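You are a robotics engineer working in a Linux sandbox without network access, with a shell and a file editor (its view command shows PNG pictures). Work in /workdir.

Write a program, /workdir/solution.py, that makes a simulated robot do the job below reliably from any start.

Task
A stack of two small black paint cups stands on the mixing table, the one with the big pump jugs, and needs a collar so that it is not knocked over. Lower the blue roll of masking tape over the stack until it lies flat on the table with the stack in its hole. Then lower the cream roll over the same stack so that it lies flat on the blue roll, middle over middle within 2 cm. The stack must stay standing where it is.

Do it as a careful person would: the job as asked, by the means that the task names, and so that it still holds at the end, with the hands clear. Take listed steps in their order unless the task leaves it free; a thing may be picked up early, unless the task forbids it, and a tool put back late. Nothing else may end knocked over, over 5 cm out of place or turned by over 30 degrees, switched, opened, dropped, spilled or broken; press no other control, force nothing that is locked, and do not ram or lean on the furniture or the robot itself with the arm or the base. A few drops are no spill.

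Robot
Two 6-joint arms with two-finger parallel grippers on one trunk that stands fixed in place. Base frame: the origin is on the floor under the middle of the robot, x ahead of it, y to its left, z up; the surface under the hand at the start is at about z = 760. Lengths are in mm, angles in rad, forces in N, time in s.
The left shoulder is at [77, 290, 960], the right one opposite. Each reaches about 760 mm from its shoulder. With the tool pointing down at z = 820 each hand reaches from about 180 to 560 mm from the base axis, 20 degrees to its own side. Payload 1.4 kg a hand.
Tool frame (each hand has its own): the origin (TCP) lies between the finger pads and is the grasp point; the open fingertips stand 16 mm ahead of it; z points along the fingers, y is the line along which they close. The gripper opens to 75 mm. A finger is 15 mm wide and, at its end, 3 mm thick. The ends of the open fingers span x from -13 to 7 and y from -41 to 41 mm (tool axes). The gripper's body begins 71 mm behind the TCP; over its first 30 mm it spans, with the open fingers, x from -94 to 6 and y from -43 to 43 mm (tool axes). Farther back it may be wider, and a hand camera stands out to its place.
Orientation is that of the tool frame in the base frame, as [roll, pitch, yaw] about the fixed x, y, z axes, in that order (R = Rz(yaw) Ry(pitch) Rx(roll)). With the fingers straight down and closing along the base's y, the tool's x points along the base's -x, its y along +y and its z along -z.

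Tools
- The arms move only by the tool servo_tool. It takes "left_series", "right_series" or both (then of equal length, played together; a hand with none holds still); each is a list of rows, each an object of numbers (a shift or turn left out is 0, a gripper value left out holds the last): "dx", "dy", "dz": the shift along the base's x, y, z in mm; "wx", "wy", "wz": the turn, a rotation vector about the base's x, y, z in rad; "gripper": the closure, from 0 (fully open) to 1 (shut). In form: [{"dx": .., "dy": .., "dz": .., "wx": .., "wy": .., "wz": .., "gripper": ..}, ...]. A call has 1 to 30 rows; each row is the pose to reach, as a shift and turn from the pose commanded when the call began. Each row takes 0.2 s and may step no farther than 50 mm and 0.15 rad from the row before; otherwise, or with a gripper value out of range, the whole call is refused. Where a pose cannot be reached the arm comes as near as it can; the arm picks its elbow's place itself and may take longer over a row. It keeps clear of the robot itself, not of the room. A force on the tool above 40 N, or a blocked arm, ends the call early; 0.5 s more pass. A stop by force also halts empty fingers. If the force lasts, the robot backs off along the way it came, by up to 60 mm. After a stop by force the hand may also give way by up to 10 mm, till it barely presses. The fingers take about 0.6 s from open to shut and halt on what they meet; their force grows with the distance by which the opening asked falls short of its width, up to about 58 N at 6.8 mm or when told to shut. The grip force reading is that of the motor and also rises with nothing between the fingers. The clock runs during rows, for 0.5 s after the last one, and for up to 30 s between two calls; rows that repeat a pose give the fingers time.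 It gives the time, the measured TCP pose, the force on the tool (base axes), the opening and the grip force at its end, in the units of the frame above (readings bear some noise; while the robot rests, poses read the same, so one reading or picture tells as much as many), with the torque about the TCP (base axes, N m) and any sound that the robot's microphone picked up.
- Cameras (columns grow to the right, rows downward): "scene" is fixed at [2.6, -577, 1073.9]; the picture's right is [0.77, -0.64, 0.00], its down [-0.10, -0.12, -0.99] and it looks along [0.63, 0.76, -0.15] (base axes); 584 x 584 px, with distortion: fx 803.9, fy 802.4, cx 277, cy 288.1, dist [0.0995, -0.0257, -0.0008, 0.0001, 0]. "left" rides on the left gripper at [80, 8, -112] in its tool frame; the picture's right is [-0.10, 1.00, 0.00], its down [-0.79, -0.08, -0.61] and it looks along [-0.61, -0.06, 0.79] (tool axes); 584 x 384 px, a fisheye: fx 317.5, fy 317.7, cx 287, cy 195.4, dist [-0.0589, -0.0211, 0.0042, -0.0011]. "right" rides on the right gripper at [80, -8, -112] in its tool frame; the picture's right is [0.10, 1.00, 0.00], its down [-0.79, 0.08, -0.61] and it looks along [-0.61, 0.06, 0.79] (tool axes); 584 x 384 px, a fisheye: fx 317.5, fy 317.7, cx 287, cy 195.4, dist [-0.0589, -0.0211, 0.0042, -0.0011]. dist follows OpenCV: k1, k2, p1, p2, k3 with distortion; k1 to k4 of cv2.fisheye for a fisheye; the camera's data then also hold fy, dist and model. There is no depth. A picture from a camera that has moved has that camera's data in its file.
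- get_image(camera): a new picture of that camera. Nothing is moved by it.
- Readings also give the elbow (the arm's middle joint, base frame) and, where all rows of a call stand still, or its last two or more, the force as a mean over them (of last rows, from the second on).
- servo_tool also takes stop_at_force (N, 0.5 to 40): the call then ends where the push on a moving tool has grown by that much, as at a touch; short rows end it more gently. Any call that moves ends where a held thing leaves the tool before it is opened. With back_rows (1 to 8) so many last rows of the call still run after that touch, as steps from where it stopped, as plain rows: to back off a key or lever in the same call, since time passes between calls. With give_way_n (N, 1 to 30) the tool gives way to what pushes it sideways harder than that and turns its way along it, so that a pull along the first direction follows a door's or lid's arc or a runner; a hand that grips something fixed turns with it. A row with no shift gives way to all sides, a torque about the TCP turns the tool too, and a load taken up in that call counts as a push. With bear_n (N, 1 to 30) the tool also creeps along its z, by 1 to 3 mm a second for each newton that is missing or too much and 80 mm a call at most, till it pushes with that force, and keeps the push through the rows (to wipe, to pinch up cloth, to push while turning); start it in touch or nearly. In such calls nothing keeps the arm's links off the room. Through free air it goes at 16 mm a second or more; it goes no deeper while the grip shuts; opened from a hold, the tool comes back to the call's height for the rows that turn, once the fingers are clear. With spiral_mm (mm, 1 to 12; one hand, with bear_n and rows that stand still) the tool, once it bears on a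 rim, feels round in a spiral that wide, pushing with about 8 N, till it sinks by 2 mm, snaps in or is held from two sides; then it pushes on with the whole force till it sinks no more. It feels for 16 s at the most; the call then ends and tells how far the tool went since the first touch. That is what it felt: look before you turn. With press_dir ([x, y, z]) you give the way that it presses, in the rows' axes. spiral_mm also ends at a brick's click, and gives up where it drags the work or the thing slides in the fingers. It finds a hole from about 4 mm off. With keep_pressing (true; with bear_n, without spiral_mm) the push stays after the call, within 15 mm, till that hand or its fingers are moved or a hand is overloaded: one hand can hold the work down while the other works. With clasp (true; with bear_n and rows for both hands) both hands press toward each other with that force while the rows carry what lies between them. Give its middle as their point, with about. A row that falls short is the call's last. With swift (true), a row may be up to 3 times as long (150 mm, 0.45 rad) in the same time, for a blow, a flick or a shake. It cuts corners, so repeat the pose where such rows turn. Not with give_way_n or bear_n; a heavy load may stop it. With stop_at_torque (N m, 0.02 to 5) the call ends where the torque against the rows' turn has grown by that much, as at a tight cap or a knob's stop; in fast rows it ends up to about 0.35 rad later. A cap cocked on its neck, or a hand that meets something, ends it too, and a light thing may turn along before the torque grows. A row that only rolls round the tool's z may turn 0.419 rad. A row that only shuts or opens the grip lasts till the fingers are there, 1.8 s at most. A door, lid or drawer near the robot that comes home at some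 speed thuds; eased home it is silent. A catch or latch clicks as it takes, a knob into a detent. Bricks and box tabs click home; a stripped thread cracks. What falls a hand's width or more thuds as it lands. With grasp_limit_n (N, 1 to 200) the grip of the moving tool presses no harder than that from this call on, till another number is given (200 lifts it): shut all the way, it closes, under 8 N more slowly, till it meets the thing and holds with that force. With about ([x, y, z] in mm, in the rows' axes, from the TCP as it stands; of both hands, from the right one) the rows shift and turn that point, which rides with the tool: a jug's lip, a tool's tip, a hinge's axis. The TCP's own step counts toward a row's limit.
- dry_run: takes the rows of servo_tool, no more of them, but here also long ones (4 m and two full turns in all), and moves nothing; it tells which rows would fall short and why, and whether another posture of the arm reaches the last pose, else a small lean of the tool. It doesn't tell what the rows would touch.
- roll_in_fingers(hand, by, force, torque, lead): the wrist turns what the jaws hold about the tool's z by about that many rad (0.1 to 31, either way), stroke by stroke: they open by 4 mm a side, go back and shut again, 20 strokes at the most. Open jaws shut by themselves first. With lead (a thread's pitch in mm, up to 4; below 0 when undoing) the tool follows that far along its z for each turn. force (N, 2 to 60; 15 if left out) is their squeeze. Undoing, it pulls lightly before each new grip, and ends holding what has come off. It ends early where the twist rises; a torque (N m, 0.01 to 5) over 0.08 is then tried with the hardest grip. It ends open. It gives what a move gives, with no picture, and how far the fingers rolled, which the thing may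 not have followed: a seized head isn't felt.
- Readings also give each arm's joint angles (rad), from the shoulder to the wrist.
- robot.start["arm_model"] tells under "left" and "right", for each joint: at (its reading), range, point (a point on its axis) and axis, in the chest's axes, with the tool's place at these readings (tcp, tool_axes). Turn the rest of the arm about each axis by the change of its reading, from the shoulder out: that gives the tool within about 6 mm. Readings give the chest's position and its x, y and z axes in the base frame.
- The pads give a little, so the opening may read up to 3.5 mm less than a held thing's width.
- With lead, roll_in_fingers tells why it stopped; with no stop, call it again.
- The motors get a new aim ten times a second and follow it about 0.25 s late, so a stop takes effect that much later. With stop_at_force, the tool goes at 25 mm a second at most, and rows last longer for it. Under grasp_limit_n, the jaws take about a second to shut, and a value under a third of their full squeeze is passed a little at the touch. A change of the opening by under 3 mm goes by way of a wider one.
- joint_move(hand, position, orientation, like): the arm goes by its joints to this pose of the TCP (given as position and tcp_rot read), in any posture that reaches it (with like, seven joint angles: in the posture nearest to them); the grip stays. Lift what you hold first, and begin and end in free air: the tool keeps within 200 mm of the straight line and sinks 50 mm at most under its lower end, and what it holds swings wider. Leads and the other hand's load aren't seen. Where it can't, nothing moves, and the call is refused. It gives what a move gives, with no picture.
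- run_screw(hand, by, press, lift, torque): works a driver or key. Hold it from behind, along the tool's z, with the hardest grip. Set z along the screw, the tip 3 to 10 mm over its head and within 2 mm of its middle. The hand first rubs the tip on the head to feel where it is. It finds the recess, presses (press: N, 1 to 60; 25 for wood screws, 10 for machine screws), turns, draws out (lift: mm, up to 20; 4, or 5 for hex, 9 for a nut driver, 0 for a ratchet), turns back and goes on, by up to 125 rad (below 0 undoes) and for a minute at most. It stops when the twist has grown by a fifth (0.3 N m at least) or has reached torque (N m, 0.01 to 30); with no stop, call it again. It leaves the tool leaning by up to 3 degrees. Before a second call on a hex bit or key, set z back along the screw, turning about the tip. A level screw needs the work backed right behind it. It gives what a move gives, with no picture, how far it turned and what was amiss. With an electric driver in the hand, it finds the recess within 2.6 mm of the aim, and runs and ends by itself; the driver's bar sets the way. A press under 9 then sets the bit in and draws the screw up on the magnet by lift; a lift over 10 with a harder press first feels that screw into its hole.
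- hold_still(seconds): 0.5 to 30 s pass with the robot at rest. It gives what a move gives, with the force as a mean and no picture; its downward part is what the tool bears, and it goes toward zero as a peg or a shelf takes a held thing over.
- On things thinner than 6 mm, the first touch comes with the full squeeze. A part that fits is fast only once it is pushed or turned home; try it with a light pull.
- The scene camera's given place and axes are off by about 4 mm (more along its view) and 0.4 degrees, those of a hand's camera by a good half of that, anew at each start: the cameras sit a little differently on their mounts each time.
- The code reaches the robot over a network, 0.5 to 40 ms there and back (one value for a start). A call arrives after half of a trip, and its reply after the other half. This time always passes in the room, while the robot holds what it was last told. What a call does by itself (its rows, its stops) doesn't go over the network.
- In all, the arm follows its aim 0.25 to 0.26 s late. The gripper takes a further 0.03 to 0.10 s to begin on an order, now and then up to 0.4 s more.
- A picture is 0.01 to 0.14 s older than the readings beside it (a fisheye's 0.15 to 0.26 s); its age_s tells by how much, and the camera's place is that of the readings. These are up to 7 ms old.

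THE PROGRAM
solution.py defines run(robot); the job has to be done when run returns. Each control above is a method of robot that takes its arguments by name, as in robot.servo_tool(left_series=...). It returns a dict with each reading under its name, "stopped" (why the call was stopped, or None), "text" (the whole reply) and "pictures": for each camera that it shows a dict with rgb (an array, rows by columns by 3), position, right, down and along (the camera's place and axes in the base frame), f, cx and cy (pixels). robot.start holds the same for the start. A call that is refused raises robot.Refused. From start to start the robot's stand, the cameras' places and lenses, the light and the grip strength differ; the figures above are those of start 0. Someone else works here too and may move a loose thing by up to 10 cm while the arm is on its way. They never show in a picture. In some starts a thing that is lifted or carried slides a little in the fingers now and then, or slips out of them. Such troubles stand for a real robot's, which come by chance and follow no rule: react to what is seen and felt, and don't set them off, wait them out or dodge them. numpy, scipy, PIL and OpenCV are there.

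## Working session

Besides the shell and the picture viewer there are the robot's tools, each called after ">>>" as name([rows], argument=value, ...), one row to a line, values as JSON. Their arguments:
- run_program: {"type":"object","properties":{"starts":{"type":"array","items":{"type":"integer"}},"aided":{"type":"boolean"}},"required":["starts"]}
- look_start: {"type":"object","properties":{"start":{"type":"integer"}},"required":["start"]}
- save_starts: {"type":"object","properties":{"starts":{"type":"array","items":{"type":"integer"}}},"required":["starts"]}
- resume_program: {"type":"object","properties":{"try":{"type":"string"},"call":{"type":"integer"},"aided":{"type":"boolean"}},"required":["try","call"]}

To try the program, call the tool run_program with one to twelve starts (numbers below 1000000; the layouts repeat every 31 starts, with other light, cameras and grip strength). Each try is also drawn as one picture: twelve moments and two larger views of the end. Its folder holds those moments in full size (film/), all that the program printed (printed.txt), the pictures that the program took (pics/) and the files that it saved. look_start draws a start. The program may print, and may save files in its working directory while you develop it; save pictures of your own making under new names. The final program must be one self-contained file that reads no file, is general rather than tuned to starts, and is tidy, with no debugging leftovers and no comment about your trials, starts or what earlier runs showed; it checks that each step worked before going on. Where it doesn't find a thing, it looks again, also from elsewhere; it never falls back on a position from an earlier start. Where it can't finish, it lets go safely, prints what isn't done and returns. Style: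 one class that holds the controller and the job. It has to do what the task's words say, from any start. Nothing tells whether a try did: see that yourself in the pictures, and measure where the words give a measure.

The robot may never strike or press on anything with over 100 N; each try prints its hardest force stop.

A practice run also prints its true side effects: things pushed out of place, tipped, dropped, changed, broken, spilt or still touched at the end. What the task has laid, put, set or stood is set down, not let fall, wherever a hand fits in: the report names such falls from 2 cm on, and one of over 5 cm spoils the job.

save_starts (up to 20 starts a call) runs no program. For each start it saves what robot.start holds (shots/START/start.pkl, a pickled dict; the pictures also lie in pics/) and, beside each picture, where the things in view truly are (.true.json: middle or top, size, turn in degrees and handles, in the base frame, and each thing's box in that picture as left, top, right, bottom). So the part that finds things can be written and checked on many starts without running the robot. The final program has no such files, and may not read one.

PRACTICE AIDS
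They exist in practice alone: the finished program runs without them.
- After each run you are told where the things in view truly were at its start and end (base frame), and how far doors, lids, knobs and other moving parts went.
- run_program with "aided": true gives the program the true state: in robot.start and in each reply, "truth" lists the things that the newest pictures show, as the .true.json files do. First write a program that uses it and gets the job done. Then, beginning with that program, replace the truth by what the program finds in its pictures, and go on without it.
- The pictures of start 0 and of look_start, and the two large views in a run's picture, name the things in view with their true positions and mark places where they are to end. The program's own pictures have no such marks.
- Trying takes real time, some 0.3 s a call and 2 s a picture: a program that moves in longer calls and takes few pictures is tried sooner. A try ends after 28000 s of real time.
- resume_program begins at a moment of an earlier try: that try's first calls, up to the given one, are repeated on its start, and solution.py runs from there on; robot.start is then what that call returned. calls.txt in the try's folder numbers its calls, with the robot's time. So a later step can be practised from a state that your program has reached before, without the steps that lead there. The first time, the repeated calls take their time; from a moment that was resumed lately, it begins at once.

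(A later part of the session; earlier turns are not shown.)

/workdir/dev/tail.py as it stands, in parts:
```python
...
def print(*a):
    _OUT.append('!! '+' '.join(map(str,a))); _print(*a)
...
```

```bash
cd /workdir && sed -n 780,1109p solution.py
```

```text
        span = np.array([norm(centre[:2] - base[:2]) - norm(shoulder[:2] - base[:2]),
                         centre[2] - shoulder[2]])
        span -= 74 * unit(np.array([tool[:2, 2] @ outward, tool[2, 2]]))
        return norm(elbow - shoulder) + norm(wrist - elbow) - norm(span)

    def clearance(self, hand, tool, but):
        """The least gap from a hand at a true pose to the table, its things or the other hand."""
        centres, radii = transform(tool, HAND_BALLS[:, :3]), HAND_BALLS[:, 3]
        idle = transform(self.tool(OTHER_HAND[hand]), HAND_BALLS[:, :3])
        gaps = [(centres[:, 2] - radii - TABLE_Z)[HAND_BALLS[:, 2] < 0],
                (norm(centres[:, None] - idle, axis=2) - radii).min(1) - radii - 50]
        for name in self.known(but):
            place, (radius, height) = self.place(name)[:3, 3], BULK[name]
            beside = norm(centres[:, :2] - place[:2], axis=1) - radius
            gaps.append(np.maximum(beside, centres[:, 2] - place[2] - height) - radii)
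        return np.concatenate(gaps).min()

    def rate(self, hand, side, lean, pose, swing, but, shifts):
        """A way to hold a roll at a pose, with its cost in reach, room and comfort.

        The hand also has to get to the shifts, given as (ahead, toward the fingers, up).
        """
        grip = SimpleNamespace(hand=hand, side=side, lean=lean,
                               heading=self.bearing(hand, pose) + swing)
        tool = grip_pose(pose, grip)
        tools = [tool] + [shifted(tool, grip_axes(grip) @ shift) for shift in shifts]
        reach = min(self.reach_left(hand, tool) for tool in tools)
        room = min(self.clearance(hand, tool, but) for tool in tools)
        cost = (max(40 - reach, 0) ** 2 / 200 + max(22 - room, 0) ** 2 / 30
                + (swing / (25 * DEG)) ** 2 + ((lean - 31 * DEG) / (6 * DEG)) ** 2)
        grip.cost = cost if reach > 4 and room > 2 else np.inf
        return grip

    def plan_placing(self, roll, grip):
        """The best heading for laying a roll, held this way, round the stack."""
        seat, options = self.seat(roll), []
        height = CARRY_Z - seat[2, 3]
        for swing in range(-40, 41, 10):
            option = self.rate(grip.hand, grip.side, grip.lean, seat, swing * DEG,
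                               ROLLS + ("stack",), [(0, 0, height), (*VIEWING_OFFSET, height)])
            viewing = self.beside_seat(roll, option, VIEWING_OFFSET)[:2]
            option.cost += norm(viewing - self.place(roll)[:2, 3]) / 35
            if "pot" in self.poses:
                option.cost += max(125 - norm(viewing - self.place("pot")[:2, 3]), 0) ** 2 / 30
            options.append(option)
        return min(options, key=lambda option: option.cost)

    def spare_room(self, roll, grip):
        """How far a roll lies off the stack's axis toward the fingers."""
        return (self.place(roll) - self.seat(roll))[:3, 3] @ grip_axes(grip)[:, 1]

    def rate_taking(self, roll, hand, side, lean, swing):
        """A way to take a roll; one round the stack is best taken where its hole has most room."""
        snug = self.round_stack(roll)
        grip = self.rate(hand, side, lean, self.place(roll), swing,
                         ROLLS + ("stack",) if snug else [roll], APPROACH)
        if snug:
            grip.cost += max(8 - self.spare_room(roll, grip), 0) ** 2 / 6
        return grip

    def plan_grip(self, roll):
        """The best hand, side, heading and lean for taking a roll to the stack, or None."""
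        options = []
        for hand, side, lean in itertools.product(HANDS, (1, -1), np.arange(25, 53, 3) * DEG):
            grip = min((self.rate_taking(roll, hand, side, lean, swing * DEG)
                        for swing in range(-60, 61, 10)), key=lambda option: option.cost)
            if np.isfinite(grip.cost):
                grip.cost += self.plan_placing(roll, grip).cost / 2
                options.append(grip)
        return min((grip for grip in options if np.isfinite(grip.cost)),
                   key=lambda grip: grip.cost, default=None)

    def seat(self, roll):
        """The pose in which a roll lies at its height, centred on the stack."""
        return pose_of(self.place("stack")[:3, 3] + ROLLS.index(roll) * ROLL_HEIGHT * UP)

    def beside_seat(self, roll, grip, offset):
        return self.seat(roll)[:3, 3] + grip_axes(grip)[:, :2] @ offset

    def way_down(self, roll, grip):
        """Where to aim a roll: it starts down centred, then shifts to make room for the finger."""
        final = SEAT_OFFSET
        if roll == "cream":
            to_blue = (self.place("blue") - self.seat(roll))[:3, 3] @ grip_axes(grip)
            final = np.clip(to_blue[:2], *CREAM_OFFSETS)
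        entered = TABLE_Z + STACK_HEIGHT - self.place(roll)[2, 3]
        share = np.interp(entered, (5, 25) if roll == "blue" else (0, 12), (0, 1))
        return self.beside_seat(roll, grip, ENTRY_OFFSET + share * (final - ENTRY_OFFSET))

    def carrying_pose(self, roll, grip, position):
        """The true tool pose that holds the roll level at a position."""
        held = self.poses[roll]
        axes = tool_axes(grip.heading, grip.lean)
        axes = Rotation.align_vectors([UP], [axes @ held[:3, 2]])[0].as_matrix() @ axes
        return pose_of(position - axes @ held[:3, 3], axes)

    # ------------------------------------------------------------------------------- handling

    def holding(self, hand):
        return 10 < self.opening(hand) < 28

    def lag(self, hand):
        """How far a hand stays above its aim."""
        return self.read_pose(hand)[2, 3] - self.aim[hand][2, 3]

    def pick(self, roll, grip):
        """Take a roll by its wall; False if it has gone from its place or was missed.

        Where the stack is in the hole, the jaws come in narrow and leaning away from the cups.
        """
        hand, planned, snug = grip.hand, self.place(roll), self.round_stack(roll)
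        opening, leeway, stride = (SNUG_OPENING, 1.5, 9) if snug else (GRIP_OPENING, 4, 18)
        tilt = snug * np.interp(self.spare_room(roll, grip), (0, 7), (RELEASE_TILT, 0))
        jutting = snug * max(TABLE_Z + STACK_HEIGHT - ROLL_HEIGHT - planned[2, 3], 0)

        def target():
            return leaning_out(grip_pose(self.place(roll), grip), self.place(roll), tilt)

        def still_there():
            return roll in self.look(hand, [roll]) and apart(self.place(roll), planned) < 25

        for shift in APPROACH + jutting * UP:
            stop = shifted(target(), grip_axes(grip) @ shift)
            if not self.travel(hand, stop, opening) or not still_there():
                return False
        for _ in range(25):
            gap = difference(self.tool(hand), target())
            lined_up = norm(gap[:2]) < 4 and abs(gap[:3] @ grip_axes(grip)[:, 1]) < leeway
            if norm(gap[:2]) < 4 and -gap[2] < 2:
                break
            down = np.clip(-gap[2] - (0 if lined_up else GRIP_DEPTH + jutting + 8), 0, stride)
            if not self.step(hand, gap, down) or self.lag(hand) > BLOCKED_LAG or not still_there():
                return False
        else:
            return False
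        self.set_opening(hand, 0)
        if not self.holding(hand):
            self.set_opening(hand, opening)
            return False
        self.note_grasp(roll, hand)
        self.sag = SAG
        return True

    def in_hand(self, roll):
        """Check by feel and sight that the roll is still held."""
        hand = self.holder[roll]
        return self.holding(hand) and roll in self.look(hand)

    def shortfall(self, roll):
        """How far the roll's lowest edge is under the carrying height."""
        pose = self.place(roll)
        return CARRY_Z - pose[2, 3] + ROLL_RADIUS * np.sin(slant(pose))

    def lift(self, roll, grip):
        """Raise the held roll till it clears the stack; off the stack it goes in watched steps."""
        hand = grip.hand
        for _ in range(15):
            if apart(self.place(roll), self.seat(roll)) > 25 or self.shortfall(roll) < HEADROOM - 4:
                break
            if not self.in_hand(roll):
                return False
            way_up = self.carrying_pose(roll, grip, self.way_down(roll, grip))
            self.step(hand, difference(self.tool(hand), way_up), -9 - max(self.lag(hand), 0))
        if self.holding(hand):
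            self.rise(hand, self.tool(hand)[2, 3] + self.shortfall(roll))
        return self.holding(hand) and self.shortfall(roll) < HEADROOM / 2

    def carry(self, roll, grip, position):
        """Take the held roll to a position at carrying height, round the pot if need be."""
        way = [position[:2]]
        if "pot" in self.poses:
            pot, room = self.place("pot")[:2, 3], ROLL_RADIUS + BULK["pot"][0]
            nearest = nearest_between(self.place(roll)[:2, 3], position[:2], pot)
            if norm(nearest - pot) < min(room, norm(position[:2] - pot)) - 10:
                way.insert(0, pot + (room + 10) * unit(nearest - pot))
        for spot in way:
            if self.shortfall(roll) > HEADROOM / 2:
                self.sag += min(self.shortfall(roll) / 2, 10)
                if not self.lift(roll, grip):
                    return False
            pose = self.carrying_pose(roll, grip, np.r_[spot, CARRY_Z + self.sag])
            if not self.travel(grip.hand, pose, pace=15.0) or not self.holding(grip.hand):
                return False
        return True

    def lower(self, roll, grip, goal, watch):
        """Lower the held roll in steps till it bears on something; True if it is at its goal."""
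        hand, stalls, sinking, surplus = grip.hand, 0, False, 0.0
        for _ in range(25):
            gap = difference(self.tool(hand), self.carrying_pose(roll, grip, goal()))
            height = -gap[2]
            if height < 3:
                gap *= 0
            ahead, aside, _ = abs(gap[:3] @ grip_axes(grip))
            near_lids = TABLE_Z + 40 < self.place(roll)[2, 3] < TABLE_Z + STACK_HEIGHT + 13
            lined_up = ahead < 4 and aside < 3.5 or not near_lids
            down = np.clip(height + 2, 3, 9) if lined_up else 0
            before = self.read_pose(hand)[2, 3]
            if not self.step(hand, gap, down) or not self.holding(hand):
                return False
            sunk = before - self.read_pose(hand)[2, 3]
            surplus = max(down - sunk, 0) + (surplus if height < 3 else 0)
            stalls = stalls + 1 if lined_up and sunk < 0.3 * down else 0
            if stalls and (sinking or height < 5 or stalls > 2):
                self.servo({hand: np.r_[surplus * UP, 0, 0, 0]})
                return height - sunk < 7
            sinking = lined_up and sunk > 0.6 * down
            if watch and not self.in_hand(roll):
                return False
        return False

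    def line_up(self, roll, grip):
        """Bring the held roll over the stack, seeing the stack first from beside it, then under it.

        Returns the grip with the heading that the hand has there, or None.
        """
        landmarks = {"stack", "blue"} - {roll}
        onlookers = (OTHER_HAND[grip.hand], "scene")

        def sighted(cameras):
            seen = set().union(*(self.look(camera, ["stack"]) for camera in cameras))
            return bool(seen & landmarks) and apart(self.place("stack"), planned) < 20

        for turn in range(4):
            grip, planned = self.plan_placing(roll, grip), self.place("stack")
            if not (np.isfinite(grip.cost)
                    and self.carry(roll, grip, self.beside_seat(roll, grip, VIEWING_OFFSET))):
                return None
            self.loosen("stack", np.array([1, 1, 0]) * STACK_DRIFT[roll], 0)
            if not (sighted([grip.hand]) or sighted(onlookers) and turn > 1):
                continue
            if not (self.carry(roll, grip, self.beside_seat(roll, grip, ENTRY_OFFSET))
                    and self.in_hand(roll)):
                return None
            if sighted(onlookers) or turn > 1 and apart(self.place("stack"), planned) < 8:
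                return grip
        return None

    def lay_over_stack(self, roll, grip):
        """Take the held roll to the stack and lower it to its seat; True if it bears there."""
        for _ in range(3):
            if not self.lift(roll, grip) or not self.in_hand(roll):
                return False
            grip = self.line_up(roll, grip)
            if not grip:
                return False
            if self.lower(roll, grip, partial(self.way_down, roll, grip), watch=True):
                return True
        return False

    def put_back(self, roll, grip):
        """Set a roll that can't be laid down where it first lay, or else where it is."""
        position = self.homes[roll]
        self.put_backs += 1
        if not (self.lift(roll, grip) and self.carry(roll, grip, position)):
            position = np.r_[self.place(roll)[:2, 3], TABLE_Z]
        if self.holding(grip.hand):
            self.lower(roll, grip, lambda: position, watch=False)

    def let_go(self, roll):
        """Ease the fingers off a roll, or give up a lost one, and draw them straight up."""
        hand = self.holder[roll]
        self.note_release(roll)
        if self.holding(hand):
            opening = GRIP_OPENING
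            if self.round_stack(roll):
                tipped = leaning_out(self.tool(hand), self.place(roll), RELEASE_TILT)
                self.servo({hand: difference(self.tool(hand), tipped)}, pace=0.8)
                opening = self.opening(hand) + 5
            self.set_opening(hand, opening)
        self.rise(hand, self.tool(hand)[2, 3] + 25)
        self.rise(hand, TABLE_Z + 120)
        self.look(hand, [roll, "stack"])

    # -------------------------------------------------------------------------------- the job

    def seated(self, roll):
        """Whether a roll was last seen lying flat at its height with the stack in its hole."""
        if not self.round_stack(roll) or not self.round_stack("blue"):
            return False
        pose = self.place(roll)
        return (slant(pose) < 5 * DEG and abs(pose[2, 3] - self.seat(roll)[2, 3]) < 9
                and apart(pose, self.place("blue")) < 19)

    def uncovered_rolls(self):
        return ("cream",) if all(map(self.round_stack, ROLLS)) else ROLLS

    def rolls_to_lay(self):
        return [roll for roll in self.uncovered_rolls()
                if roll in self.fallen or not self.seated(roll)]

    def attempt(self, roll):
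        """Try once to lay a roll round the stack; returns what to report if it isn't there then."""
        grip = self.plan_grip(roll)
        if not grip:
            self.look_round([roll])
            return f"no hand can take {NAMES[roll]} from where it lies"
        if not self.pick(roll, grip):
            return f"{NAMES[roll]} could not be gripped"
        self.homes.setdefault(roll, self.place(roll)[:3, 3])
        if not self.lay_over_stack(roll, grip) and self.holding(grip.hand):
            self.put_back(roll, grip)
        self.let_go(roll)
        return f"{NAMES[roll]} would not go into place"

    def work(self):
        """Lay the rolls in their order; returns what kept the job from being finished, or None."""
        trouble = None
        for attempts in itertools.count():
            missing = self.survey({"stack", *self.uncovered_rolls()})
            if missing:
                return "can't find " + " or ".join(NAMES[name] for name in sorted(missing))
            if not self.rolls_to_lay():
                return None
            if attempts == MOST_ATTEMPTS or self.put_backs == MOST_PUT_BACKS:
                return trouble
            trouble = self.attempt(self.rolls_to_lay()[0])

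    def run(self):
        trouble = self.work()
        self.park(HANDS)
        if trouble:
            undone = " and ".join(f"laying {NAMES[roll]}" for roll in self.rolls_to_lay())
            print(f"Not done: {undone or 'the final check'} ({trouble}).")
        else:
            print("Done: both rolls lie flat round the stack.")


def run(robot):
    CollarJob(robot).run()
```

```bash
cd /workdir && python3 - <<'E'
import ast,re,collections
s=open('solution.py').read()
t=ast.parse(s)
names=collections.Counter()
for n in ast.walk(t):
    if isinstance(n,ast.Name) and isinstance(n.ctx,ast.Load): names[n.id]+=1
    if isinstance(n,ast.Attribute) and isinstance(n.ctx,ast.Load): names[n.attr]+=1
for n in ast.walk(t):
    if isinstance(n,ast.FunctionDef) and not names[n.name]: print('unused def',n.name)
    if isinstance(n,ast.Name) and isinstance(n.ctx,ast.Store) and not names[n.id]: print('unused',n.id,n.lineno)
    if isinstance(n,ast.Attribute) and isinstance(n.ctx,ast.Store) and not names[n.attr]: print('unused attr',n.attr,n.lineno)
print(re.findall(r'truth|open\(|pickle|imwrite|start \d',s))
E
cp solution.py dev/final_v6.py; cp dev/part1.py dev/part1_v6.py; cp dev/part2.py dev/part2_v6.py; md5sum solution.py
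```

```text
unused def __init__
unused _ 367
unused _ 573
unused _ 749
unused _ 905
unused _ 936
unused _ 968
unused _ 1020
unused _ 776
unused _ 973
[]
d00e3368e84503247c2d48bff20bda30  solution.py
```

>>> run_program(starts=[60001,60002,60003,60004,60005,60006,60007,60008,60009,60010,60011,60012])

```text
start 60001: the program ran to its end; ended at 152 s after 108 calls; force stops 0; side effects: none; picture: runs/036_start60001/film.png
truly, at the start (base frame, mm): masking tape middle [540.0, -60.0, 788.0], turned -90.0 degrees; mixing table top [615.0, -581.0, 760.0], turned -90.0 degrees; masking tape middle [570.0, 60.0, 788.0], turned -90.0 degrees; cup lid middle [390.0, -150.0, 809.0], turned -90.0 degrees; small cup of olive paint middle [390.0, -150.0, 796.0], turned -90.0 degrees; cup lid middle [390.0, -150.0, 784.0], turned -90.0 degrees; small cup of olive paint middle [390.0, -150.0, 771.0], turned -90.0 degrees; wide brush middle [533.0, -214.0, 873.0], turned -2.0 degrees; flat brush middle [581.0, -244.0, 872.0], turned 119.0 degrees; round brush middle [583.0, -187.0, 872.0], turned -122.0 degrees; brush pot middle [565.0, -215.0, 815.0], turned -90.0 degrees; stir stick middle [485.0, -440.0, 761.0], turned -88.0 degrees; mixing cup of coral paint middle [550.0, -410.0, 775.0], turned 67.0 degrees; mixing cup of blue paint middle [610.0, -330.0, 775.0], turned -12.0 degrees; small canvas middle [570.0, 0.0, 768.0], turned 0.0 degrees; spare cup of pink paint middle [705.0, -265.0, 775.0], turned -111.0 degrees
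truly, at the end (base frame, mm): masking tape middle [383.0, -155.0, 772.0], turned -100.0 degrees; mixing table top [615.0, -581.0, 760.0], turned -90.0 degrees; masking tape middle [387.0, -153.0, 797.0], turned -119.0 degrees; cup lid middle [390.0, -150.0, 809.0], turned -90.0 degrees; small cup of olive paint middle [390.0, -150.0, 796.0], turned -90.0 degrees; wide brush middle [533.0, -214.0, 873.0], turned -2.0 degrees; stir stick middle [485.0, -440.0, 761.0], turned -88.0 degrees; flat brush middle [581.0, -244.0, 872.0], turned 119.0 degrees; round brush middle [583.0, -187.0, 872.0], turned -122.0 degrees; mixing cup of coral paint middle [550.0, -410.0, 775.0], turned 67.0 degrees; brush pot middle [565.0, -215.0, 815.0], turned -90.0 degrees; mixing cup of blue paint middle [610.0, -330.0, 775.0], turned -12.0 degrees; mixing cup of white paint middle [545.0, -570.0, 775.0], turned 179.0 degrees; mixing cup of yellow paint middle [605.0, -490.0, 775.0], turned -26.0 degrees; cup lid middle [674.0, 428.0, 822.0], turned 4.0 degrees; cup of black paint middle [674.0, 428.0, 806.0], turned 4.0 degrees
Done: both rolls lie flat round the stack.

start 60002: the program ran to its end; ended at 185 s after 128 calls; force stops 0; side effects: none; picture: runs/036_start60002/film.png
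truly, at the start (base frame, mm): masking tape middle [540.0, -10.0, 788.0], turned -90.0 degrees; mixing table top [615.0, -531.0, 760.0], turned -90.0 degrees; masking tape middle [570.0, 110.0, 788.0], turned -90.0 degrees; cup lid middle [390.0, -100.0, 809.0], turned -90.0 degrees; small cup of olive paint middle [390.0, -100.0, 796.0], turned -90.0 degrees; cup lid middle [390.0, -100.0, 784.0], turned -90.0 degrees; small cup of olive paint middle [390.0, -100.0, 771.0], turned -90.0 degrees; wide brush middle [533.0, -164.0, 873.0], turned -2.0 degrees; round brush middle [583.0, -137.0, 872.0], turned -122.0 degrees; flat brush middle [581.0, -194.0, 872.0], turned 119.0 degrees; brush pot middle [565.0, -165.0, 815.0], turned -90.0 degrees; small canvas middle [570.0, 50.0, 768.0], turned 0.0 degrees; stir stick middle [485.0, -390.0, 761.0], turned -88.0 degrees; mixing cup of coral paint middle [550.0, -360.0, 775.0], turned 67.0 degrees; mixing cup of blue paint middle [610.0, -280.0, 775.0], turned -12.0 degrees; cup lid middle [700.0, 308.0, 791.0], turned -132.0 degrees
truly, at the end (base frame, mm): masking tape middle [385.0, -108.0, 772.0], turned -102.0 degrees; mixing table top [615.0, -531.0, 760.0], turned -90.0 degrees; masking tape middle [388.0, -104.0, 797.0], turned -121.0 degrees; cup lid middle [390.0, -100.0, 809.0], turned -90.0 degrees; stir stick middle [485.0, -390.0, 761.0], turned -88.0 degrees; small cup of olive paint middle [390.0, -100.0, 796.0], turned -90.0 degrees; wide brush middle [533.0, -164.0, 873.0], turned -2.0 degrees; mixing cup of coral paint middle [550.0, -360.0, 775.0], turned 67.0 degrees; flat brush middle [581.0, -194.0, 872.0], turned 119.0 degrees; round brush middle [583.0, -137.0, 872.0], turned -122.0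 degrees; brush pot middle [565.0, -165.0, 815.0], turned -90.0 degrees; mixing cup of white paint middle [545.0, -520.0, 775.0], turned 179.0 degrees; mixing cup of blue paint middle [610.0, -280.0, 775.0], turned -12.0 degrees; mixing cup of yellow paint middle [605.0, -440.0, 775.0], turned -26.0 degrees; water cup middle [550.0, -625.0, 803.0], turned -90.0 degrees; cup lid middle [674.0, 478.0, 822.0], turned 4.0 degrees
The blue roll slipped out of the fingers.
Done: both rolls lie flat round the stack.

start 60003: the program ran to its end; ended at 207 s after 147 calls; force stops 0; side effects: none; picture: runs/036_start60003/film.png
truly, at the start (base frame, mm): masking tape middle [590.0, -10.0, 788.0], turned -90.0 degrees; mixing table top [665.0, -531.0, 760.0], turned -90.0 degrees; masking tape middle [620.0, 110.0, 788.0], turned -90.0 degrees; cup lid middle [440.0, -100.0, 809.0], turned -90.0 degrees; small cup of olive paint middle [440.0, -100.0, 796.0], turned -90.0 degrees; cup lid middle [440.0, -100.0, 784.0], turned -90.0 degrees; small cup of olive paint middle [440.0, -100.0, 771.0], turned -90.0 degrees; wide brush middle [583.0, -164.0, 873.0], turned -2.0 degrees; round brush middle [633.0, -137.0, 872.0], turned -122.0 degrees; flat brush middle [631.0, -194.0, 872.0], turned 119.0 degrees; brush pot middle [615.0, -165.0, 815.0], turned -90.0 degrees; small canvas middle [620.0, 50.0, 768.0], turned 0.0 degrees; stir stick middle [535.0, -390.0, 761.0], turned -88.0 degrees; mixing cup of coral paint middle [600.0, -360.0, 775.0], turned 67.0 degrees; mixing cup of blue paint middle [660.0, -280.0, 775.0], turned -12.0 degrees
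truly, at the end (base frame, mm): masking tape middle [434.0, -107.0, 772.0], turned -102.0 degrees; mixing table top [665.0, -531.0, 760.0], turned -90.0 degrees; masking tape middle [439.0, -104.0, 797.0], turned -161.0 degrees; cup lid middle [442.0, -99.0, 809.0], turned -90.0 degrees; small cup of olive paint middle [442.0, -99.0, 796.0], turned -90.0 degrees; stir stick middle [535.0, -390.0, 761.0], turned -88.0 degrees; wide brush middle [583.0, -164.0, 873.0], turned -2.0 degrees; mixing cup of coral paint middle [600.0, -360.0, 775.0], turned 67.0 degrees; flat brush middle [631.0, -194.0, 872.0], turned 119.0 degrees; brush pot middle [615.0, -165.0, 815.0], turned -90.0 degrees; round brush middle [633.0, -137.0, 872.0], turned -122.0 degrees; mixing cup of white paint middle [595.0, -520.0, 775.0], turned 179.0 degrees; mixing cup of blue paint middle [660.0, -280.0, 775.0], turned -12.0 degrees; mixing cup of yellow paint middle [655.0, -440.0, 775.0], turned -26.0 degrees
The cream roll slipped out of the fingers.
The cream roll slipped out of the fingers.
Done: both rolls lie flat round the stack.

start 60004: the program ran to its end; ended at 154 s after 110 calls; force stops 0; side effects: none; picture: runs/036_start60004/film.png
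truly, at the start (base frame, mm): masking tape middle [540.0, -60.0, 788.0], turned -90.0 degrees; mixing table top [615.0, -581.0, 760.0], turned -90.0 degrees; masking tape middle [570.0, 60.0, 788.0], turned -90.0 degrees; cup lid middle [390.0, -150.0, 809.0], turned -90.0 degrees; small cup of olive paint middle [390.0, -150.0, 796.0], turned -90.0 degrees; cup lid middle [390.0, -150.0, 784.0], turned -90.0 degrees; small cup of olive paint middle [390.0, -150.0, 771.0], turned -90.0 degrees; wide brush middle [533.0, -214.0, 873.0], turned -2.0 degrees; round brush middle [583.0, -187.0, 872.0], turned -122.0 degrees; small canvas middle [570.0, 0.0, 768.0], turned 0.0 degrees; flat brush middle [581.0, -244.0, 872.0], turned 119.0 degrees; brush pot middle [565.0, -215.0, 815.0], turned -90.0 degrees; stir stick middle [485.0, -440.0, 761.0], turned -88.0 degrees; mixing cup of coral paint middle [550.0, -410.0, 775.0], turned 67.0 degrees; mixing cup of blue paint middle [610.0, -330.0, 775.0], turned -12.0 degrees; portion cup middle [710.0, 70.0, 775.0], turned 139.0 degrees
truly, at the end (base frame, mm): masking tape middle [387.0, -154.0, 772.0], turned -109.0 degrees; mixing table top [615.0, -581.0, 760.0], turned -90.0 degrees; masking tape middle [388.0, -153.0, 797.0], turned -120.0 degrees; cup lid middle [390.0, -150.0, 809.0], turned -90.0 degrees; small cup of olive paint middle [390.0, -150.0, 796.0], turned -90.0 degrees; wide brush middle [533.0, -214.0, 873.0], turned -2.0 degrees; stir stick middle [485.0, -440.0, 761.0], turned -88.0 degrees; flat brush middle [581.0, -244.0, 872.0], turned 119.0 degrees; mixing cup of coral paint middle [550.0, -410.0, 775.0], turned 67.0 degrees; round brush middle [583.0, -187.0, 872.0], turned -122.0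 degrees; brush pot middle [565.0, -215.0, 815.0], turned -90.0 degrees; mixing cup of blue paint middle [610.0, -330.0, 775.0], turned -12.0 degrees; mixing cup of white paint middle [545.0, -570.0, 775.0], turned 179.0 degrees; mixing cup of yellow paint middle [605.0, -490.0, 775.0], turned -26.0 degrees; cup lid middle [674.0, 428.0, 822.0], turned 4.0 degrees; cup of black paint middle [674.0, 428.0, 806.0], turned 4.0 degrees
Done: both rolls lie flat round the stack.

start 60005: the program ran to its end; ended at 178 s after 127 calls; force stops 0; side effects: none; picture: runs/036_start60005/film.png
truly, at the start (base frame, mm): masking tape middle [540.0, -10.0, 788.0], turned -90.0 degrees; mixing table top [615.0, -531.0, 760.0], turned -90.0 degrees; masking tape middle [570.0, 110.0, 788.0], turned -90.0 degrees; cup lid middle [390.0, -100.0, 809.0], turned -90.0 degrees; small cup of olive paint middle [390.0, -100.0, 796.0], turned -90.0 degrees; cup lid middle [390.0, -100.0, 784.0], turned -90.0 degrees; small cup of olive paint middle [390.0, -100.0, 771.0], turned -90.0 degrees; wide brush middle [533.0, -164.0, 873.0], turned -2.0 degrees; round brush middle [583.0, -137.0, 872.0], turned -122.0 degrees; flat brush middle [581.0, -194.0, 872.0], turned 119.0 degrees; brush pot middle [565.0, -165.0, 815.0], turned -90.0 degrees; stir stick middle [485.0, -390.0, 761.0], turned -88.0 degrees; mixing cup of coral paint middle [550.0, -360.0, 775.0], turned 67.0 degrees; small canvas middle [570.0, 50.0, 768.0], turned 0.0 degrees; mixing cup of blue paint middle [610.0, -280.0, 775.0], turned -12.0 degrees
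truly, at the end (base frame, mm): masking tape middle [387.0, -103.0, 772.0], turned -100.0 degrees; mixing table top [615.0, -531.0, 760.0], turned -90.0 degrees; masking tape middle [391.0, -99.0, 797.0], turned -120.0 degrees; stir stick middle [485.0, -390.0, 761.0], turned -88.0 degrees; cup lid middle [395.0, -98.0, 809.0], turned -91.0 degrees; wide brush middle [533.0, -164.0, 873.0], turned -2.0 degrees; small cup of olive paint middle [395.0, -98.0, 796.0], turned -91.0 degrees; mixing cup of coral paint middle [550.0, -360.0, 775.0], turned 67.0 degrees; flat brush middle [581.0, -194.0, 872.0], turned 119.0 degrees; round brush middle [583.0, -137.0, 872.0], turned -122.0 degrees; brush pot middle [565.0, -165.0, 815.0], turned -90.0 degrees; mixing cup of white paint middle [545.0, -520.0, 775.0], turned 179.0 degrees; mixing cup of blue paint middle [610.0, -280.0, 775.0], turned -12.0 degrees; mixing cup of yellow paint middle [605.0, -440.0, 775.0], turned -26.0 degrees; water cup middle [550.0, -625.0, 803.0], turned -90.0 degrees
The blue roll slipped out of the fingers.
Done: both rolls lie flat round the stack.

start 60006: the program ran to its end; ended at 149 s after 108 calls; force stops 0; side effects: none; picture: runs/036_start60006/film.png
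truly, at the start (base frame, mm): masking tape middle [540.0, -60.0, 788.0], turned -90.0 degrees; mixing table top [615.0, -581.0, 760.0], turned -90.0 degrees; masking tape middle [570.0, 60.0, 788.0], turned -90.0 degrees; cup lid middle [390.0, -150.0, 809.0], turned -90.0 degrees; small cup of olive paint middle [390.0, -150.0, 796.0], turned -90.0 degrees; cup lid middle [390.0, -150.0, 784.0], turned -90.0 degrees; small cup of olive paint middle [390.0, -150.0, 771.0], turned -90.0 degrees; wide brush middle [533.0, -214.0, 873.0], turned -2.0 degrees; round brush middle [583.0, -187.0, 872.0], turned -122.0 degrees; flat brush middle [581.0, -244.0, 872.0], turned 119.0 degrees; brush pot middle [565.0, -215.0, 815.0], turned -90.0 degrees; small canvas middle [570.0, 0.0, 768.0], turned 0.0 degrees; stir stick middle [485.0, -440.0, 761.0], turned -88.0 degrees; mixing cup of coral paint middle [550.0, -410.0, 775.0], turned 67.0 degrees; mixing cup of blue paint middle [610.0, -330.0, 775.0], turned -12.0 degrees
truly, at the end (base frame, mm): masking tape middle [383.0, -155.0, 772.0], turned -96.0 degrees; mixing table top [615.0, -581.0, 760.0], turned -90.0 degrees; masking tape middle [384.0, -154.0, 797.0], turned -117.0 degrees; cup lid middle [390.0, -150.0, 809.0], turned -90.0 degrees; small cup of olive paint middle [390.0, -150.0, 796.0], turned -90.0 degrees; wide brush middle [533.0, -214.0, 873.0], turned -2.0 degrees; stir stick middle [485.0, -440.0, 761.0], turned -88.0 degrees; flat brush middle [581.0, -244.0, 872.0], turned 119.0 degrees; round brush middle [583.0, -187.0, 872.0], turned -122.0 degrees; mixing cup of coral paint middle [550.0, -410.0, 775.0], turned 67.0 degrees; brush pot middle [565.0, -215.0, 815.0], turned -90.0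 degrees; mixing cup of blue paint middle [610.0, -330.0, 775.0], turned -12.0 degrees; mixing cup of white paint middle [545.0, -570.0, 775.0], turned 179.0 degrees; mixing cup of yellow paint middle [605.0, -490.0, 775.0], turned -26.0 degrees; cup lid middle [674.0, 428.0, 822.0], turned 4.0 degrees; cup of black paint middle [674.0, 428.0, 806.0], turned 4.0 degrees
Done: both rolls lie flat round the stack.

start 60007: the program ran to its end; ended at 146 s after 104 calls; force stops 0; side effects: none; picture: runs/036_start60007/film.png
truly, at the start (base frame, mm): masking tape middle [540.0, -10.0, 788.0], turned -90.0 degrees; mixing table top [615.0, -531.0, 760.0], turned -90.0 degrees; masking tape middle [570.0, 110.0, 788.0], turned -90.0 degrees; cup lid middle [390.0, -100.0, 809.0], turned -90.0 degrees; small cup of olive paint middle [390.0, -100.0, 796.0], turned -90.0 degrees; cup lid middle [390.0, -100.0, 784.0], turned -90.0 degrees; small cup of olive paint middle [390.0, -100.0, 771.0], turned -90.0 degrees; wide brush middle [533.0, -164.0, 873.0], turned -2.0 degrees; round brush middle [583.0, -137.0, 872.0], turned -122.0 degrees; flat brush middle [581.0, -194.0, 872.0], turned 119.0 degrees; brush pot middle [565.0, -165.0, 815.0], turned -90.0 degrees; stir stick middle [485.0, -390.0, 761.0], turned -88.0 degrees; mixing cup of coral paint middle [550.0, -360.0, 775.0], turned 67.0 degrees; small canvas middle [570.0, 50.0, 768.0], turned 0.0 degrees; mixing cup of blue paint middle [610.0, -280.0, 775.0], turned -12.0 degrees
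truly, at the end (base frame, mm): masking tape middle [384.0, -105.0, 772.0], turned -103.0 degrees; mixing table top [615.0, -531.0, 760.0], turned -90.0 degrees; masking tape middle [386.0, -104.0, 797.0], turned -125.0 degrees; stir stick middle [485.0, -390.0, 761.0], turned -88.0 degrees; cup lid middle [390.0, -100.0, 809.0], turned -90.0 degrees; wide brush middle [533.0, -164.0, 873.0], turned -2.0 degrees; small cup of olive paint middle [390.0, -100.0, 796.0], turned -90.0 degrees; flat brush middle [581.0, -194.0, 872.0], turned 119.0 degrees; mixing cup of coral paint middle [550.0, -360.0, 775.0], turned 67.0 degrees; round brush middle [583.0, -137.0, 872.0], turned -122.0 degrees; brush pot middle [565.0, -165.0, 815.0], turned -90.0 degrees; mixing cup of white paint middle [545.0, -520.0, 775.0], turned 179.0 degrees; mixing cup of blue paint middle [610.0, -280.0, 775.0], turned -12.0 degrees; mixing cup of yellow paint middle [605.0, -440.0, 775.0], turned -26.0 degrees; water cup middle [550.0, -625.0, 803.0], turned -90.0 degrees; cup lid middle [674.0, 478.0, 822.0], turned 4.0 degrees
Done: both rolls lie flat round the stack.

start 60008: the program ran to its end; ended at 142 s after 104 calls; force stops 0; side effects: none; picture: runs/036_start60008/film.png
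truly, at the start (base frame, mm): masking tape middle [540.0, -10.0, 788.0], turned -90.0 degrees; mixing table top [615.0, -531.0, 760.0], turned -90.0 degrees; masking tape middle [570.0, 110.0, 788.0], turned -90.0 degrees; cup lid middle [390.0, -100.0, 809.0], turned -90.0 degrees; small cup of olive paint middle [390.0, -100.0, 796.0], turned -90.0 degrees; cup lid middle [390.0, -100.0, 784.0], turned -90.0 degrees; small cup of olive paint middle [390.0, -100.0, 771.0], turned -90.0 degrees; wide brush middle [533.0, -164.0, 873.0], turned -2.0 degrees; round brush middle [583.0, -137.0, 872.0], turned -122.0 degrees; flat brush middle [581.0, -194.0, 872.0], turned 119.0 degrees; brush pot middle [565.0, -165.0, 815.0], turned -90.0 degrees; small canvas middle [570.0, 50.0, 768.0], turned 0.0 degrees; stir stick middle [485.0, -390.0, 761.0], turned -88.0 degrees; mixing cup of coral paint middle [550.0, -360.0, 775.0], turned 67.0 degrees; mixing cup of blue paint middle [610.0, -280.0, 775.0], turned -12.0 degrees; cup lid middle [700.0, 308.0, 791.0], turned -132.0 degrees
truly, at the end (base frame, mm): masking tape middle [385.0, -107.0, 772.0], turned -102.0 degrees; mixing table top [615.0, -531.0, 760.0], turned -90.0 degrees; masking tape middle [390.0, -104.0, 797.0], turned -119.0 degrees; cup lid middle [390.0, -100.0, 809.0], turned -90.0 degrees; stir stick middle [485.0, -390.0, 761.0], turned -88.0 degrees; small cup of olive paint middle [390.0, -100.0, 796.0], turned -90.0 degrees; wide brush middle [533.0, -164.0, 873.0], turned -2.0 degrees; mixing cup of coral paint middle [550.0, -360.0, 775.0], turned 67.0 degrees; flat brush middle [581.0, -194.0, 872.0], turned 119.0 degrees; round brush middle [583.0, -137.0, 872.0], turned -122.0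 degrees; brush pot middle [565.0, -165.0, 815.0], turned -90.0 degrees; mixing cup of white paint middle [545.0, -520.0, 775.0], turned 179.0 degrees; mixing cup of blue paint middle [610.0, -280.0, 775.0], turned -12.0 degrees; mixing cup of yellow paint middle [605.0, -440.0, 775.0], turned -26.0 degrees; water cup middle [550.0, -625.0, 803.0], turned -90.0 degrees; cup lid middle [674.0, 478.0, 822.0], turned 4.0 degrees
Done: both rolls lie flat round the stack.

start 60009: the program ran to its end; ended at 308 s after 201 calls; force stops 0; side effects: none; picture: runs/036_start60009/film.png
truly, at the start (base frame, mm): masking tape middle [540.0, -10.0, 788.0], turned -90.0 degrees; mixing table top [615.0, -531.0, 760.0], turned -90.0 degrees; masking tape middle [570.0, 110.0, 788.0], turned -90.0 degrees; cup lid middle [390.0, -100.0, 809.0], turned -90.0 degrees; small cup of olive paint middle [390.0, -100.0, 796.0], turned -90.0 degrees; cup lid middle [390.0, -100.0, 784.0], turned -90.0 degrees; small cup of olive paint middle [390.0, -100.0, 771.0], turned -90.0 degrees; wide brush middle [533.0, -164.0, 873.0], turned -2.0 degrees; round brush middle [583.0, -136.0, 872.0], turned -122.0 degrees; flat brush middle [581.0, -194.0, 872.0], turned 119.0 degrees; brush pot middle [565.0, -165.0, 815.0], turned -90.0 degrees; small canvas middle [570.0, 50.0, 768.0], turned 0.0 degrees; stir stick middle [485.0, -390.0, 761.0], turned -88.0 degrees; mixing cup of blue paint middle [610.0, -280.0, 775.0], turned -12.0 degrees; mixing cup of coral paint middle [550.0, -360.0, 775.0], turned 67.0 degrees; cup lid middle [715.0, -130.0, 791.0], turned -167.0 degrees
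truly, at the end (base frame, mm): masking tape middle [385.0, -103.0, 772.0], turned -106.0 degrees; mixing table top [615.0, -531.0, 760.0], turned -90.0 degrees; masking tape middle [386.0, -105.0, 797.0], turned -125.0 degrees; stir stick middle [485.0, -390.0, 761.0], turned -88.0 degrees; cup lid middle [390.0, -100.0, 809.0], turned -90.0 degrees; wide brush middle [533.0, -164.0, 873.0], turned -2.0 degrees; small cup of olive paint middle [390.0, -100.0, 796.0], turned -90.0 degrees; flat brush middle [581.0, -194.0, 872.0], turned 119.0 degrees; mixing cup of coral paint middle [550.0, -360.0, 775.0], turned 67.0 degrees; round brush middle [583.0, -136.0, 872.0], turned -122.0 degrees; brush pot middle [565.0, -165.0, 815.0], turned -90.0 degrees; mixing cup of white paint middle [545.0, -520.0, 775.0], turned 179.0 degrees; mixing cup of blue paint middle [610.0, -280.0, 775.0], turned -12.0 degrees; mixing cup of yellow paint middle [605.0, -440.0, 775.0], turned -26.0 degrees; water cup middle [550.0, -625.0, 803.0], turned -90.0 degrees
The cream roll slipped out of the fingers.
The cream roll slipped out of the fingers.
The cream roll slipped out of the fingers.
The cream roll slipped out of the fingers.
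Done: both rolls lie flat round the stack.

start 60010: the program ran to its end; ended at 149 s after 104 calls; force stops 0; side effects: none; picture: runs/036_start60010/film.png
truly, at the start (base frame, mm): masking tape middle [540.0, -10.0, 788.0], turned -90.0 degrees; mixing table top [615.0, -531.0, 760.0], turned -90.0 degrees; masking tape middle [570.0, 110.0, 788.0], turned -90.0 degrees; cup lid middle [390.0, -100.0, 809.0], turned -90.0 degrees; small cup of olive paint middle [390.0, -100.0, 796.0], turned -90.0 degrees; cup lid middle [390.0, -100.0, 784.0], turned -90.0 degrees; small cup of olive paint middle [390.0, -100.0, 771.0], turned -90.0 degrees; wide brush middle [533.0, -164.0, 873.0], turned -2.0 degrees; round brush middle [583.0, -137.0, 872.0], turned -122.0 degrees; flat brush middle [581.0, -194.0, 872.0], turned 119.0 degrees; brush pot middle [565.0, -165.0, 815.0], turned -90.0 degrees; small canvas middle [570.0, 50.0, 768.0], turned 0.0 degrees; stir stick middle [485.0, -390.0, 761.0], turned -88.0 degrees; mixing cup of coral paint middle [550.0, -360.0, 775.0], turned 67.0 degrees; mixing cup of blue paint middle [610.0, -280.0, 775.0], turned -12.0 degrees; cup lid middle [705.0, -215.0, 791.0], turned -111.0 degrees
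truly, at the end (base frame, mm): masking tape middle [386.0, -106.0, 772.0], turned -96.0 degrees; mixing table top [615.0, -531.0, 760.0], turned -90.0 degrees; masking tape middle [388.0, -105.0, 797.0], turned -118.0 degrees; stir stick middle [485.0, -390.0, 761.0], turned -88.0 degrees; cup lid middle [390.0, -100.0, 809.0], turned -90.0 degrees; wide brush middle [533.0, -164.0, 873.0], turned -2.0 degrees; small cup of olive paint middle [390.0, -100.0, 796.0], turned -90.0 degrees; flat brush middle [581.0, -194.0, 872.0], turned 119.0 degrees; mixing cup of coral paint middle [550.0, -360.0, 775.0], turned 67.0 degrees; round brush middle [583.0, -137.0, 872.0], turned -122.0 degrees; brush pot middle [565.0, -165.0, 815.0], turned -90.0 degrees; mixing cup of white paint middle [545.0, -520.0, 775.0], turned 179.0 degrees; mixing cup of blue paint middle [610.0, -280.0, 775.0], turned -12.0 degrees; mixing cup of yellow paint middle [605.0, -440.0, 775.0], turned -26.0 degrees; water cup middle [550.0, -625.0, 803.0], turned -90.0 degrees; cup lid middle [674.0, 478.0, 822.0], turned 4.0 degrees
Done: both rolls lie flat round the stack.

start 60011: the program ran to its end; ended at 184 s after 128 calls; force stops 0; side effects: none; picture: runs/036_start60011/film.png
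truly, at the start (base frame, mm): masking tape middle [540.0, -10.0, 788.0], turned -90.0 degrees; mixing table top [615.0, -531.0, 760.0], turned -90.0 degrees; masking tape middle [570.0, 110.0, 788.0], turned -90.0 degrees; cup lid middle [390.0, -100.0, 809.0], turned -90.0 degrees; small cup of olive paint middle [390.0, -100.0, 796.0], turned -90.0 degrees; cup lid middle [390.0, -100.0, 784.0], turned -90.0 degrees; small cup of olive paint middle [390.0, -100.0, 771.0], turned -90.0 degrees; wide brush middle [533.0, -164.0, 873.0], turned -2.0 degrees; round brush middle [583.0, -137.0, 872.0], turned -122.0 degrees; flat brush middle [581.0, -194.0, 872.0], turned 119.0 degrees; brush pot middle [565.0, -165.0, 815.0], turned -90.0 degrees; small canvas middle [570.0, 50.0, 768.0], turned 0.0 degrees; stir stick middle [485.0, -390.0, 761.0], turned -88.0 degrees; mixing cup of blue paint middle [610.0, -280.0, 775.0], turned -12.0 degrees; mixing cup of coral paint middle [550.0, -360.0, 775.0], turned 67.0 degrees; portion cup middle [710.0, 120.0, 775.0], turned 139.0 degrees
truly, at the end (base frame, mm): masking tape middle [384.0, -107.0, 772.0], turned -100.0 degrees; mixing table top [615.0, -531.0, 760.0], turned -90.0 degrees; masking tape middle [386.0, -105.0, 797.0], turned -123.0 degrees; stir stick middle [485.0, -390.0, 761.0], turned -88.0 degrees; cup lid middle [390.0, -100.0, 809.0], turned -90.0 degrees; wide brush middle [533.0, -164.0, 873.0], turned -2.0 degrees; small cup of olive paint middle [390.0, -100.0, 796.0], turned -90.0 degrees; mixing cup of coral paint middle [550.0, -360.0, 775.0], turned 67.0 degrees; flat brush middle [581.0, -194.0, 872.0], turned 119.0 degrees; round brush middle [583.0, -137.0, 872.0], turned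 -122.0 degrees; brush pot middle [565.0, -165.0, 815.0], turned -90.0 degrees; mixing cup of white paint middle [545.0, -520.0, 775.0], turned 179.0 degrees; mixing cup of blue paint middle [610.0, -280.0, 775.0], turned -12.0 degrees; mixing cup of yellow paint middle [605.0, -440.0, 775.0], turned -26.0 degrees; water cup middle [550.0, -625.0, 803.0], turned -90.0 degrees
The blue roll slipped out of the fingers.
Done: both rolls lie flat round the stack.

start 60012: the program ran to its end; ended at 214 s after 150 calls; force stops 0; side effects: none; picture: runs/036_start60012/film.png
truly, at the start (base frame, mm): masking tape middle [540.0, -10.0, 788.0], turned -90.0 degrees; mixing table top [615.0, -531.0, 760.0], turned -90.0 degrees; masking tape middle [570.0, 110.0, 788.0], turned -90.0 degrees; cup lid middle [390.0, -100.0, 809.0], turned -90.0 degrees; small cup of olive paint middle [390.0, -100.0, 796.0], turned -90.0 degrees; cup lid middle [390.0, -100.0, 784.0], turned -90.0 degrees; small cup of olive paint middle [390.0, -100.0, 771.0], turned -90.0 degrees; wide brush middle [533.0, -164.0, 873.0], turned -2.0 degrees; round brush middle [583.0, -137.0, 872.0], turned -122.0 degrees; flat brush middle [581.0, -194.0, 872.0], turned 119.0 degrees; brush pot middle [565.0, -165.0, 815.0], turned -90.0 degrees; small canvas middle [570.0, 50.0, 768.0], turned 0.0 degrees; stir stick middle [485.0, -390.0, 761.0], turned -88.0 degrees; mixing cup of blue paint middle [610.0, -280.0, 775.0], turned -12.0 degrees; mixing cup of coral paint middle [550.0, -360.0, 775.0], turned 67.0 degrees; spare cup of teal paint middle [715.0, -130.0, 775.0], turned -167.0 degrees
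truly, at the end (base frame, mm): masking tape middle [385.0, -105.0, 772.0], turned -102.0 degrees; mixing table top [615.0, -531.0, 760.0], turned -90.0 degrees; masking tape middle [387.0, -104.0, 797.0], turned -119.0 degrees; stir stick middle [485.0, -390.0, 761.0], turned -88.0 degrees; cup lid middle [391.0, -100.0, 809.0], turned -90.0 degrees; wide brush middle [533.0, -164.0, 873.0], turned -2.0 degrees; small cup of olive paint middle [391.0, -100.0, 796.0], turned -90.0 degrees; mixing cup of coral paint middle [550.0, -360.0, 775.0], turned 67.0 degrees; flat brush middle [581.0, -194.0, 872.0], turned 119.0 degrees; round brush middle [583.0, -137.0, 872.0], turned -122.0 degrees; brush pot middle [565.0, -165.0, 815.0], turned -90.0 degrees; mixing cup of white paint middle [545.0, -520.0, 775.0], turned 179.0 degrees; mixing cup of blue paint middle [610.0, -280.0, 775.0], turned -12.0 degrees; mixing cup of yellow paint middle [605.0, -440.0, 775.0], turned -26.0 degrees; water cup middle [550.0, -625.0, 803.0], turned -90.0 degrees
The cream roll slipped out of the fingers.
The cream roll slipped out of the fingers.
Done: both rolls lie flat round the stack.
```

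View /workdir/runs/036_start60009/film.png

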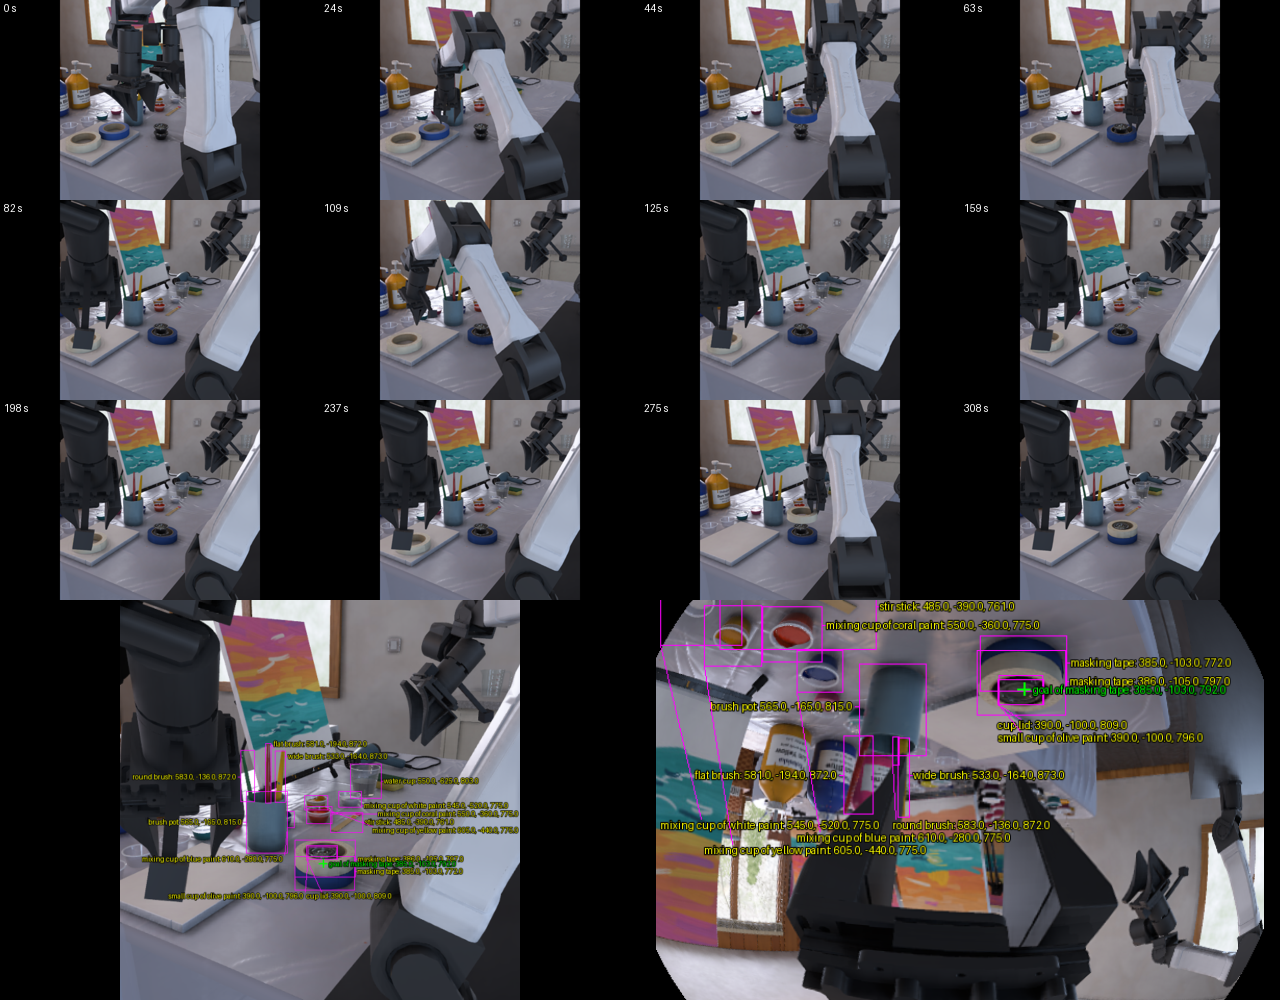

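```bash
cd /workdir; ls runs/036_start60009; cut -c1-220 runs/036_start60009/calls.txt | head -130
```

```text
calls.txt
film
film.png
pics
printed.txt
solution.py
1 4.4 s servo_tool
2 4.4 s get_image
3 8.4 s get_image
4 11.8 s get_image
5 19.2 s servo_tool
6 19.2 s get_image
7 22.0 s servo_tool
8 22.0 s get_image
9 24.3 s servo_tool
10 24.3 s get_image
11 26.7 s servo_tool
12 26.7 s get_image
13 28.4 s servo_tool
14 28.4 s get_image
15 30.2 s servo_tool
16 30.2 s get_image
17 32.0 s servo_tool
18 32.0 s get_image
19 34.1 s servo_tool
20 36.2 s servo_tool
21 37.5 s servo_tool
22 37.5 s get_image
23 40.1 s servo_tool
24 40.1 s get_image
25 44.3 s servo_tool
26 44.3 s get_image
27 44.9 s get_image
28 46.0 s get_image
29 48.6 s servo_tool
30 48.6 s get_image
31 50.5 s servo_tool
32 50.5 s get_image
33 52.2 s servo_tool
34 52.2 s get_image
35 53.9 s servo_tool
36 53.9 s get_image
37 55.5 s servo_tool
38 55.5 s get_image
39 57.3 s servo_tool
40 57.3 s get_image
41 59.2 s servo_tool
42 59.2 s get_image
43 60.9 s servo_tool
44 60.9 s get_image
45 62.5 s servo_tool
46 62.5 s get_image
47 64.2 s servo_tool
48 64.2 s get_image
49 65.5 s servo_tool
50 66.7 s servo_tool
51 68.8 s servo_tool
52 70.1 s servo_tool
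53 71.4 s servo_tool
54 72.5 s servo_tool
55 74.5 s servo_tool
56 74.5 s get_image
57 76.6 s servo_tool
58 81.7 s servo_tool
59 81.7 s get_image
60 83.5 s get_image
61 85.6 s get_image
62 91.7 s servo_tool
63 91.7 s get_image
64 94.8 s servo_tool
65 94.8 s get_image
66 97.1 s servo_tool
67 97.1 s get_image
68 99.3 s servo_tool
69 99.3 s get_image
70 102.4 s servo_tool
71 102.4 s get_image
72 105.3 s servo_tool
73 107.6 s servo_tool
74 109.0 s servo_tool
75 110.1 s servo_tool
76 111.2 s servo_tool
77 111.2 s get_image
78 113.7 s servo_tool
79 118.0 s servo_tool
80 118.0 s get_image
81 122.9 s get_image
82 124.6 s get_image
83 131.0 s servo_tool
84 131.0 s get_image
85 134.1 s servo_tool
86 134.1 s get_image
87 136.4 s servo_tool
88 136.4 s get_image
89 138.6 s servo_tool
90 138.6 s get_image
91 140.0 s servo_tool
92 140.0 s get_image
93 142.9 s servo_tool
94 142.9 s get_image
95 144.3 s servo_tool
96 144.3 s get_image
97 146.0 s servo_tool
98 148.2 s servo_tool
99 149.5 s servo_tool
100 150.2 s servo_tool
101 151.3 s servo_tool
102 152.4 s servo_tool
103 152.4 s get_image
104 154.7 s servo_tool
105 159.0 s servo_tool
106 159.0 s get_image
107 163.6 s get_image
108 165.9 s get_image
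109 172.6 s servo_tool
110 172.6 s get_image
111 174.7 s servo_tool
112 174.7 s get_image
113 176.9 s servo_tool
114 176.9 s get_image
115 179.2 s servo_tool
116 179.2 s get_image
117 182.1 s servo_tool
118 182.1 s get_image
119 185.0 s servo_tool
120 187.1 s servo_tool
121 188.0 s servo_tool
122 189.3 s servo_tool
123 190.4 s servo_tool
124 191.6 s servo_tool
125 191.6 s get_image
126 194.1 s servo_tool
127 198.4 s servo_tool
128 198.4 s get_image
129 202.6 s get_image
130 204.8 s get_image
```

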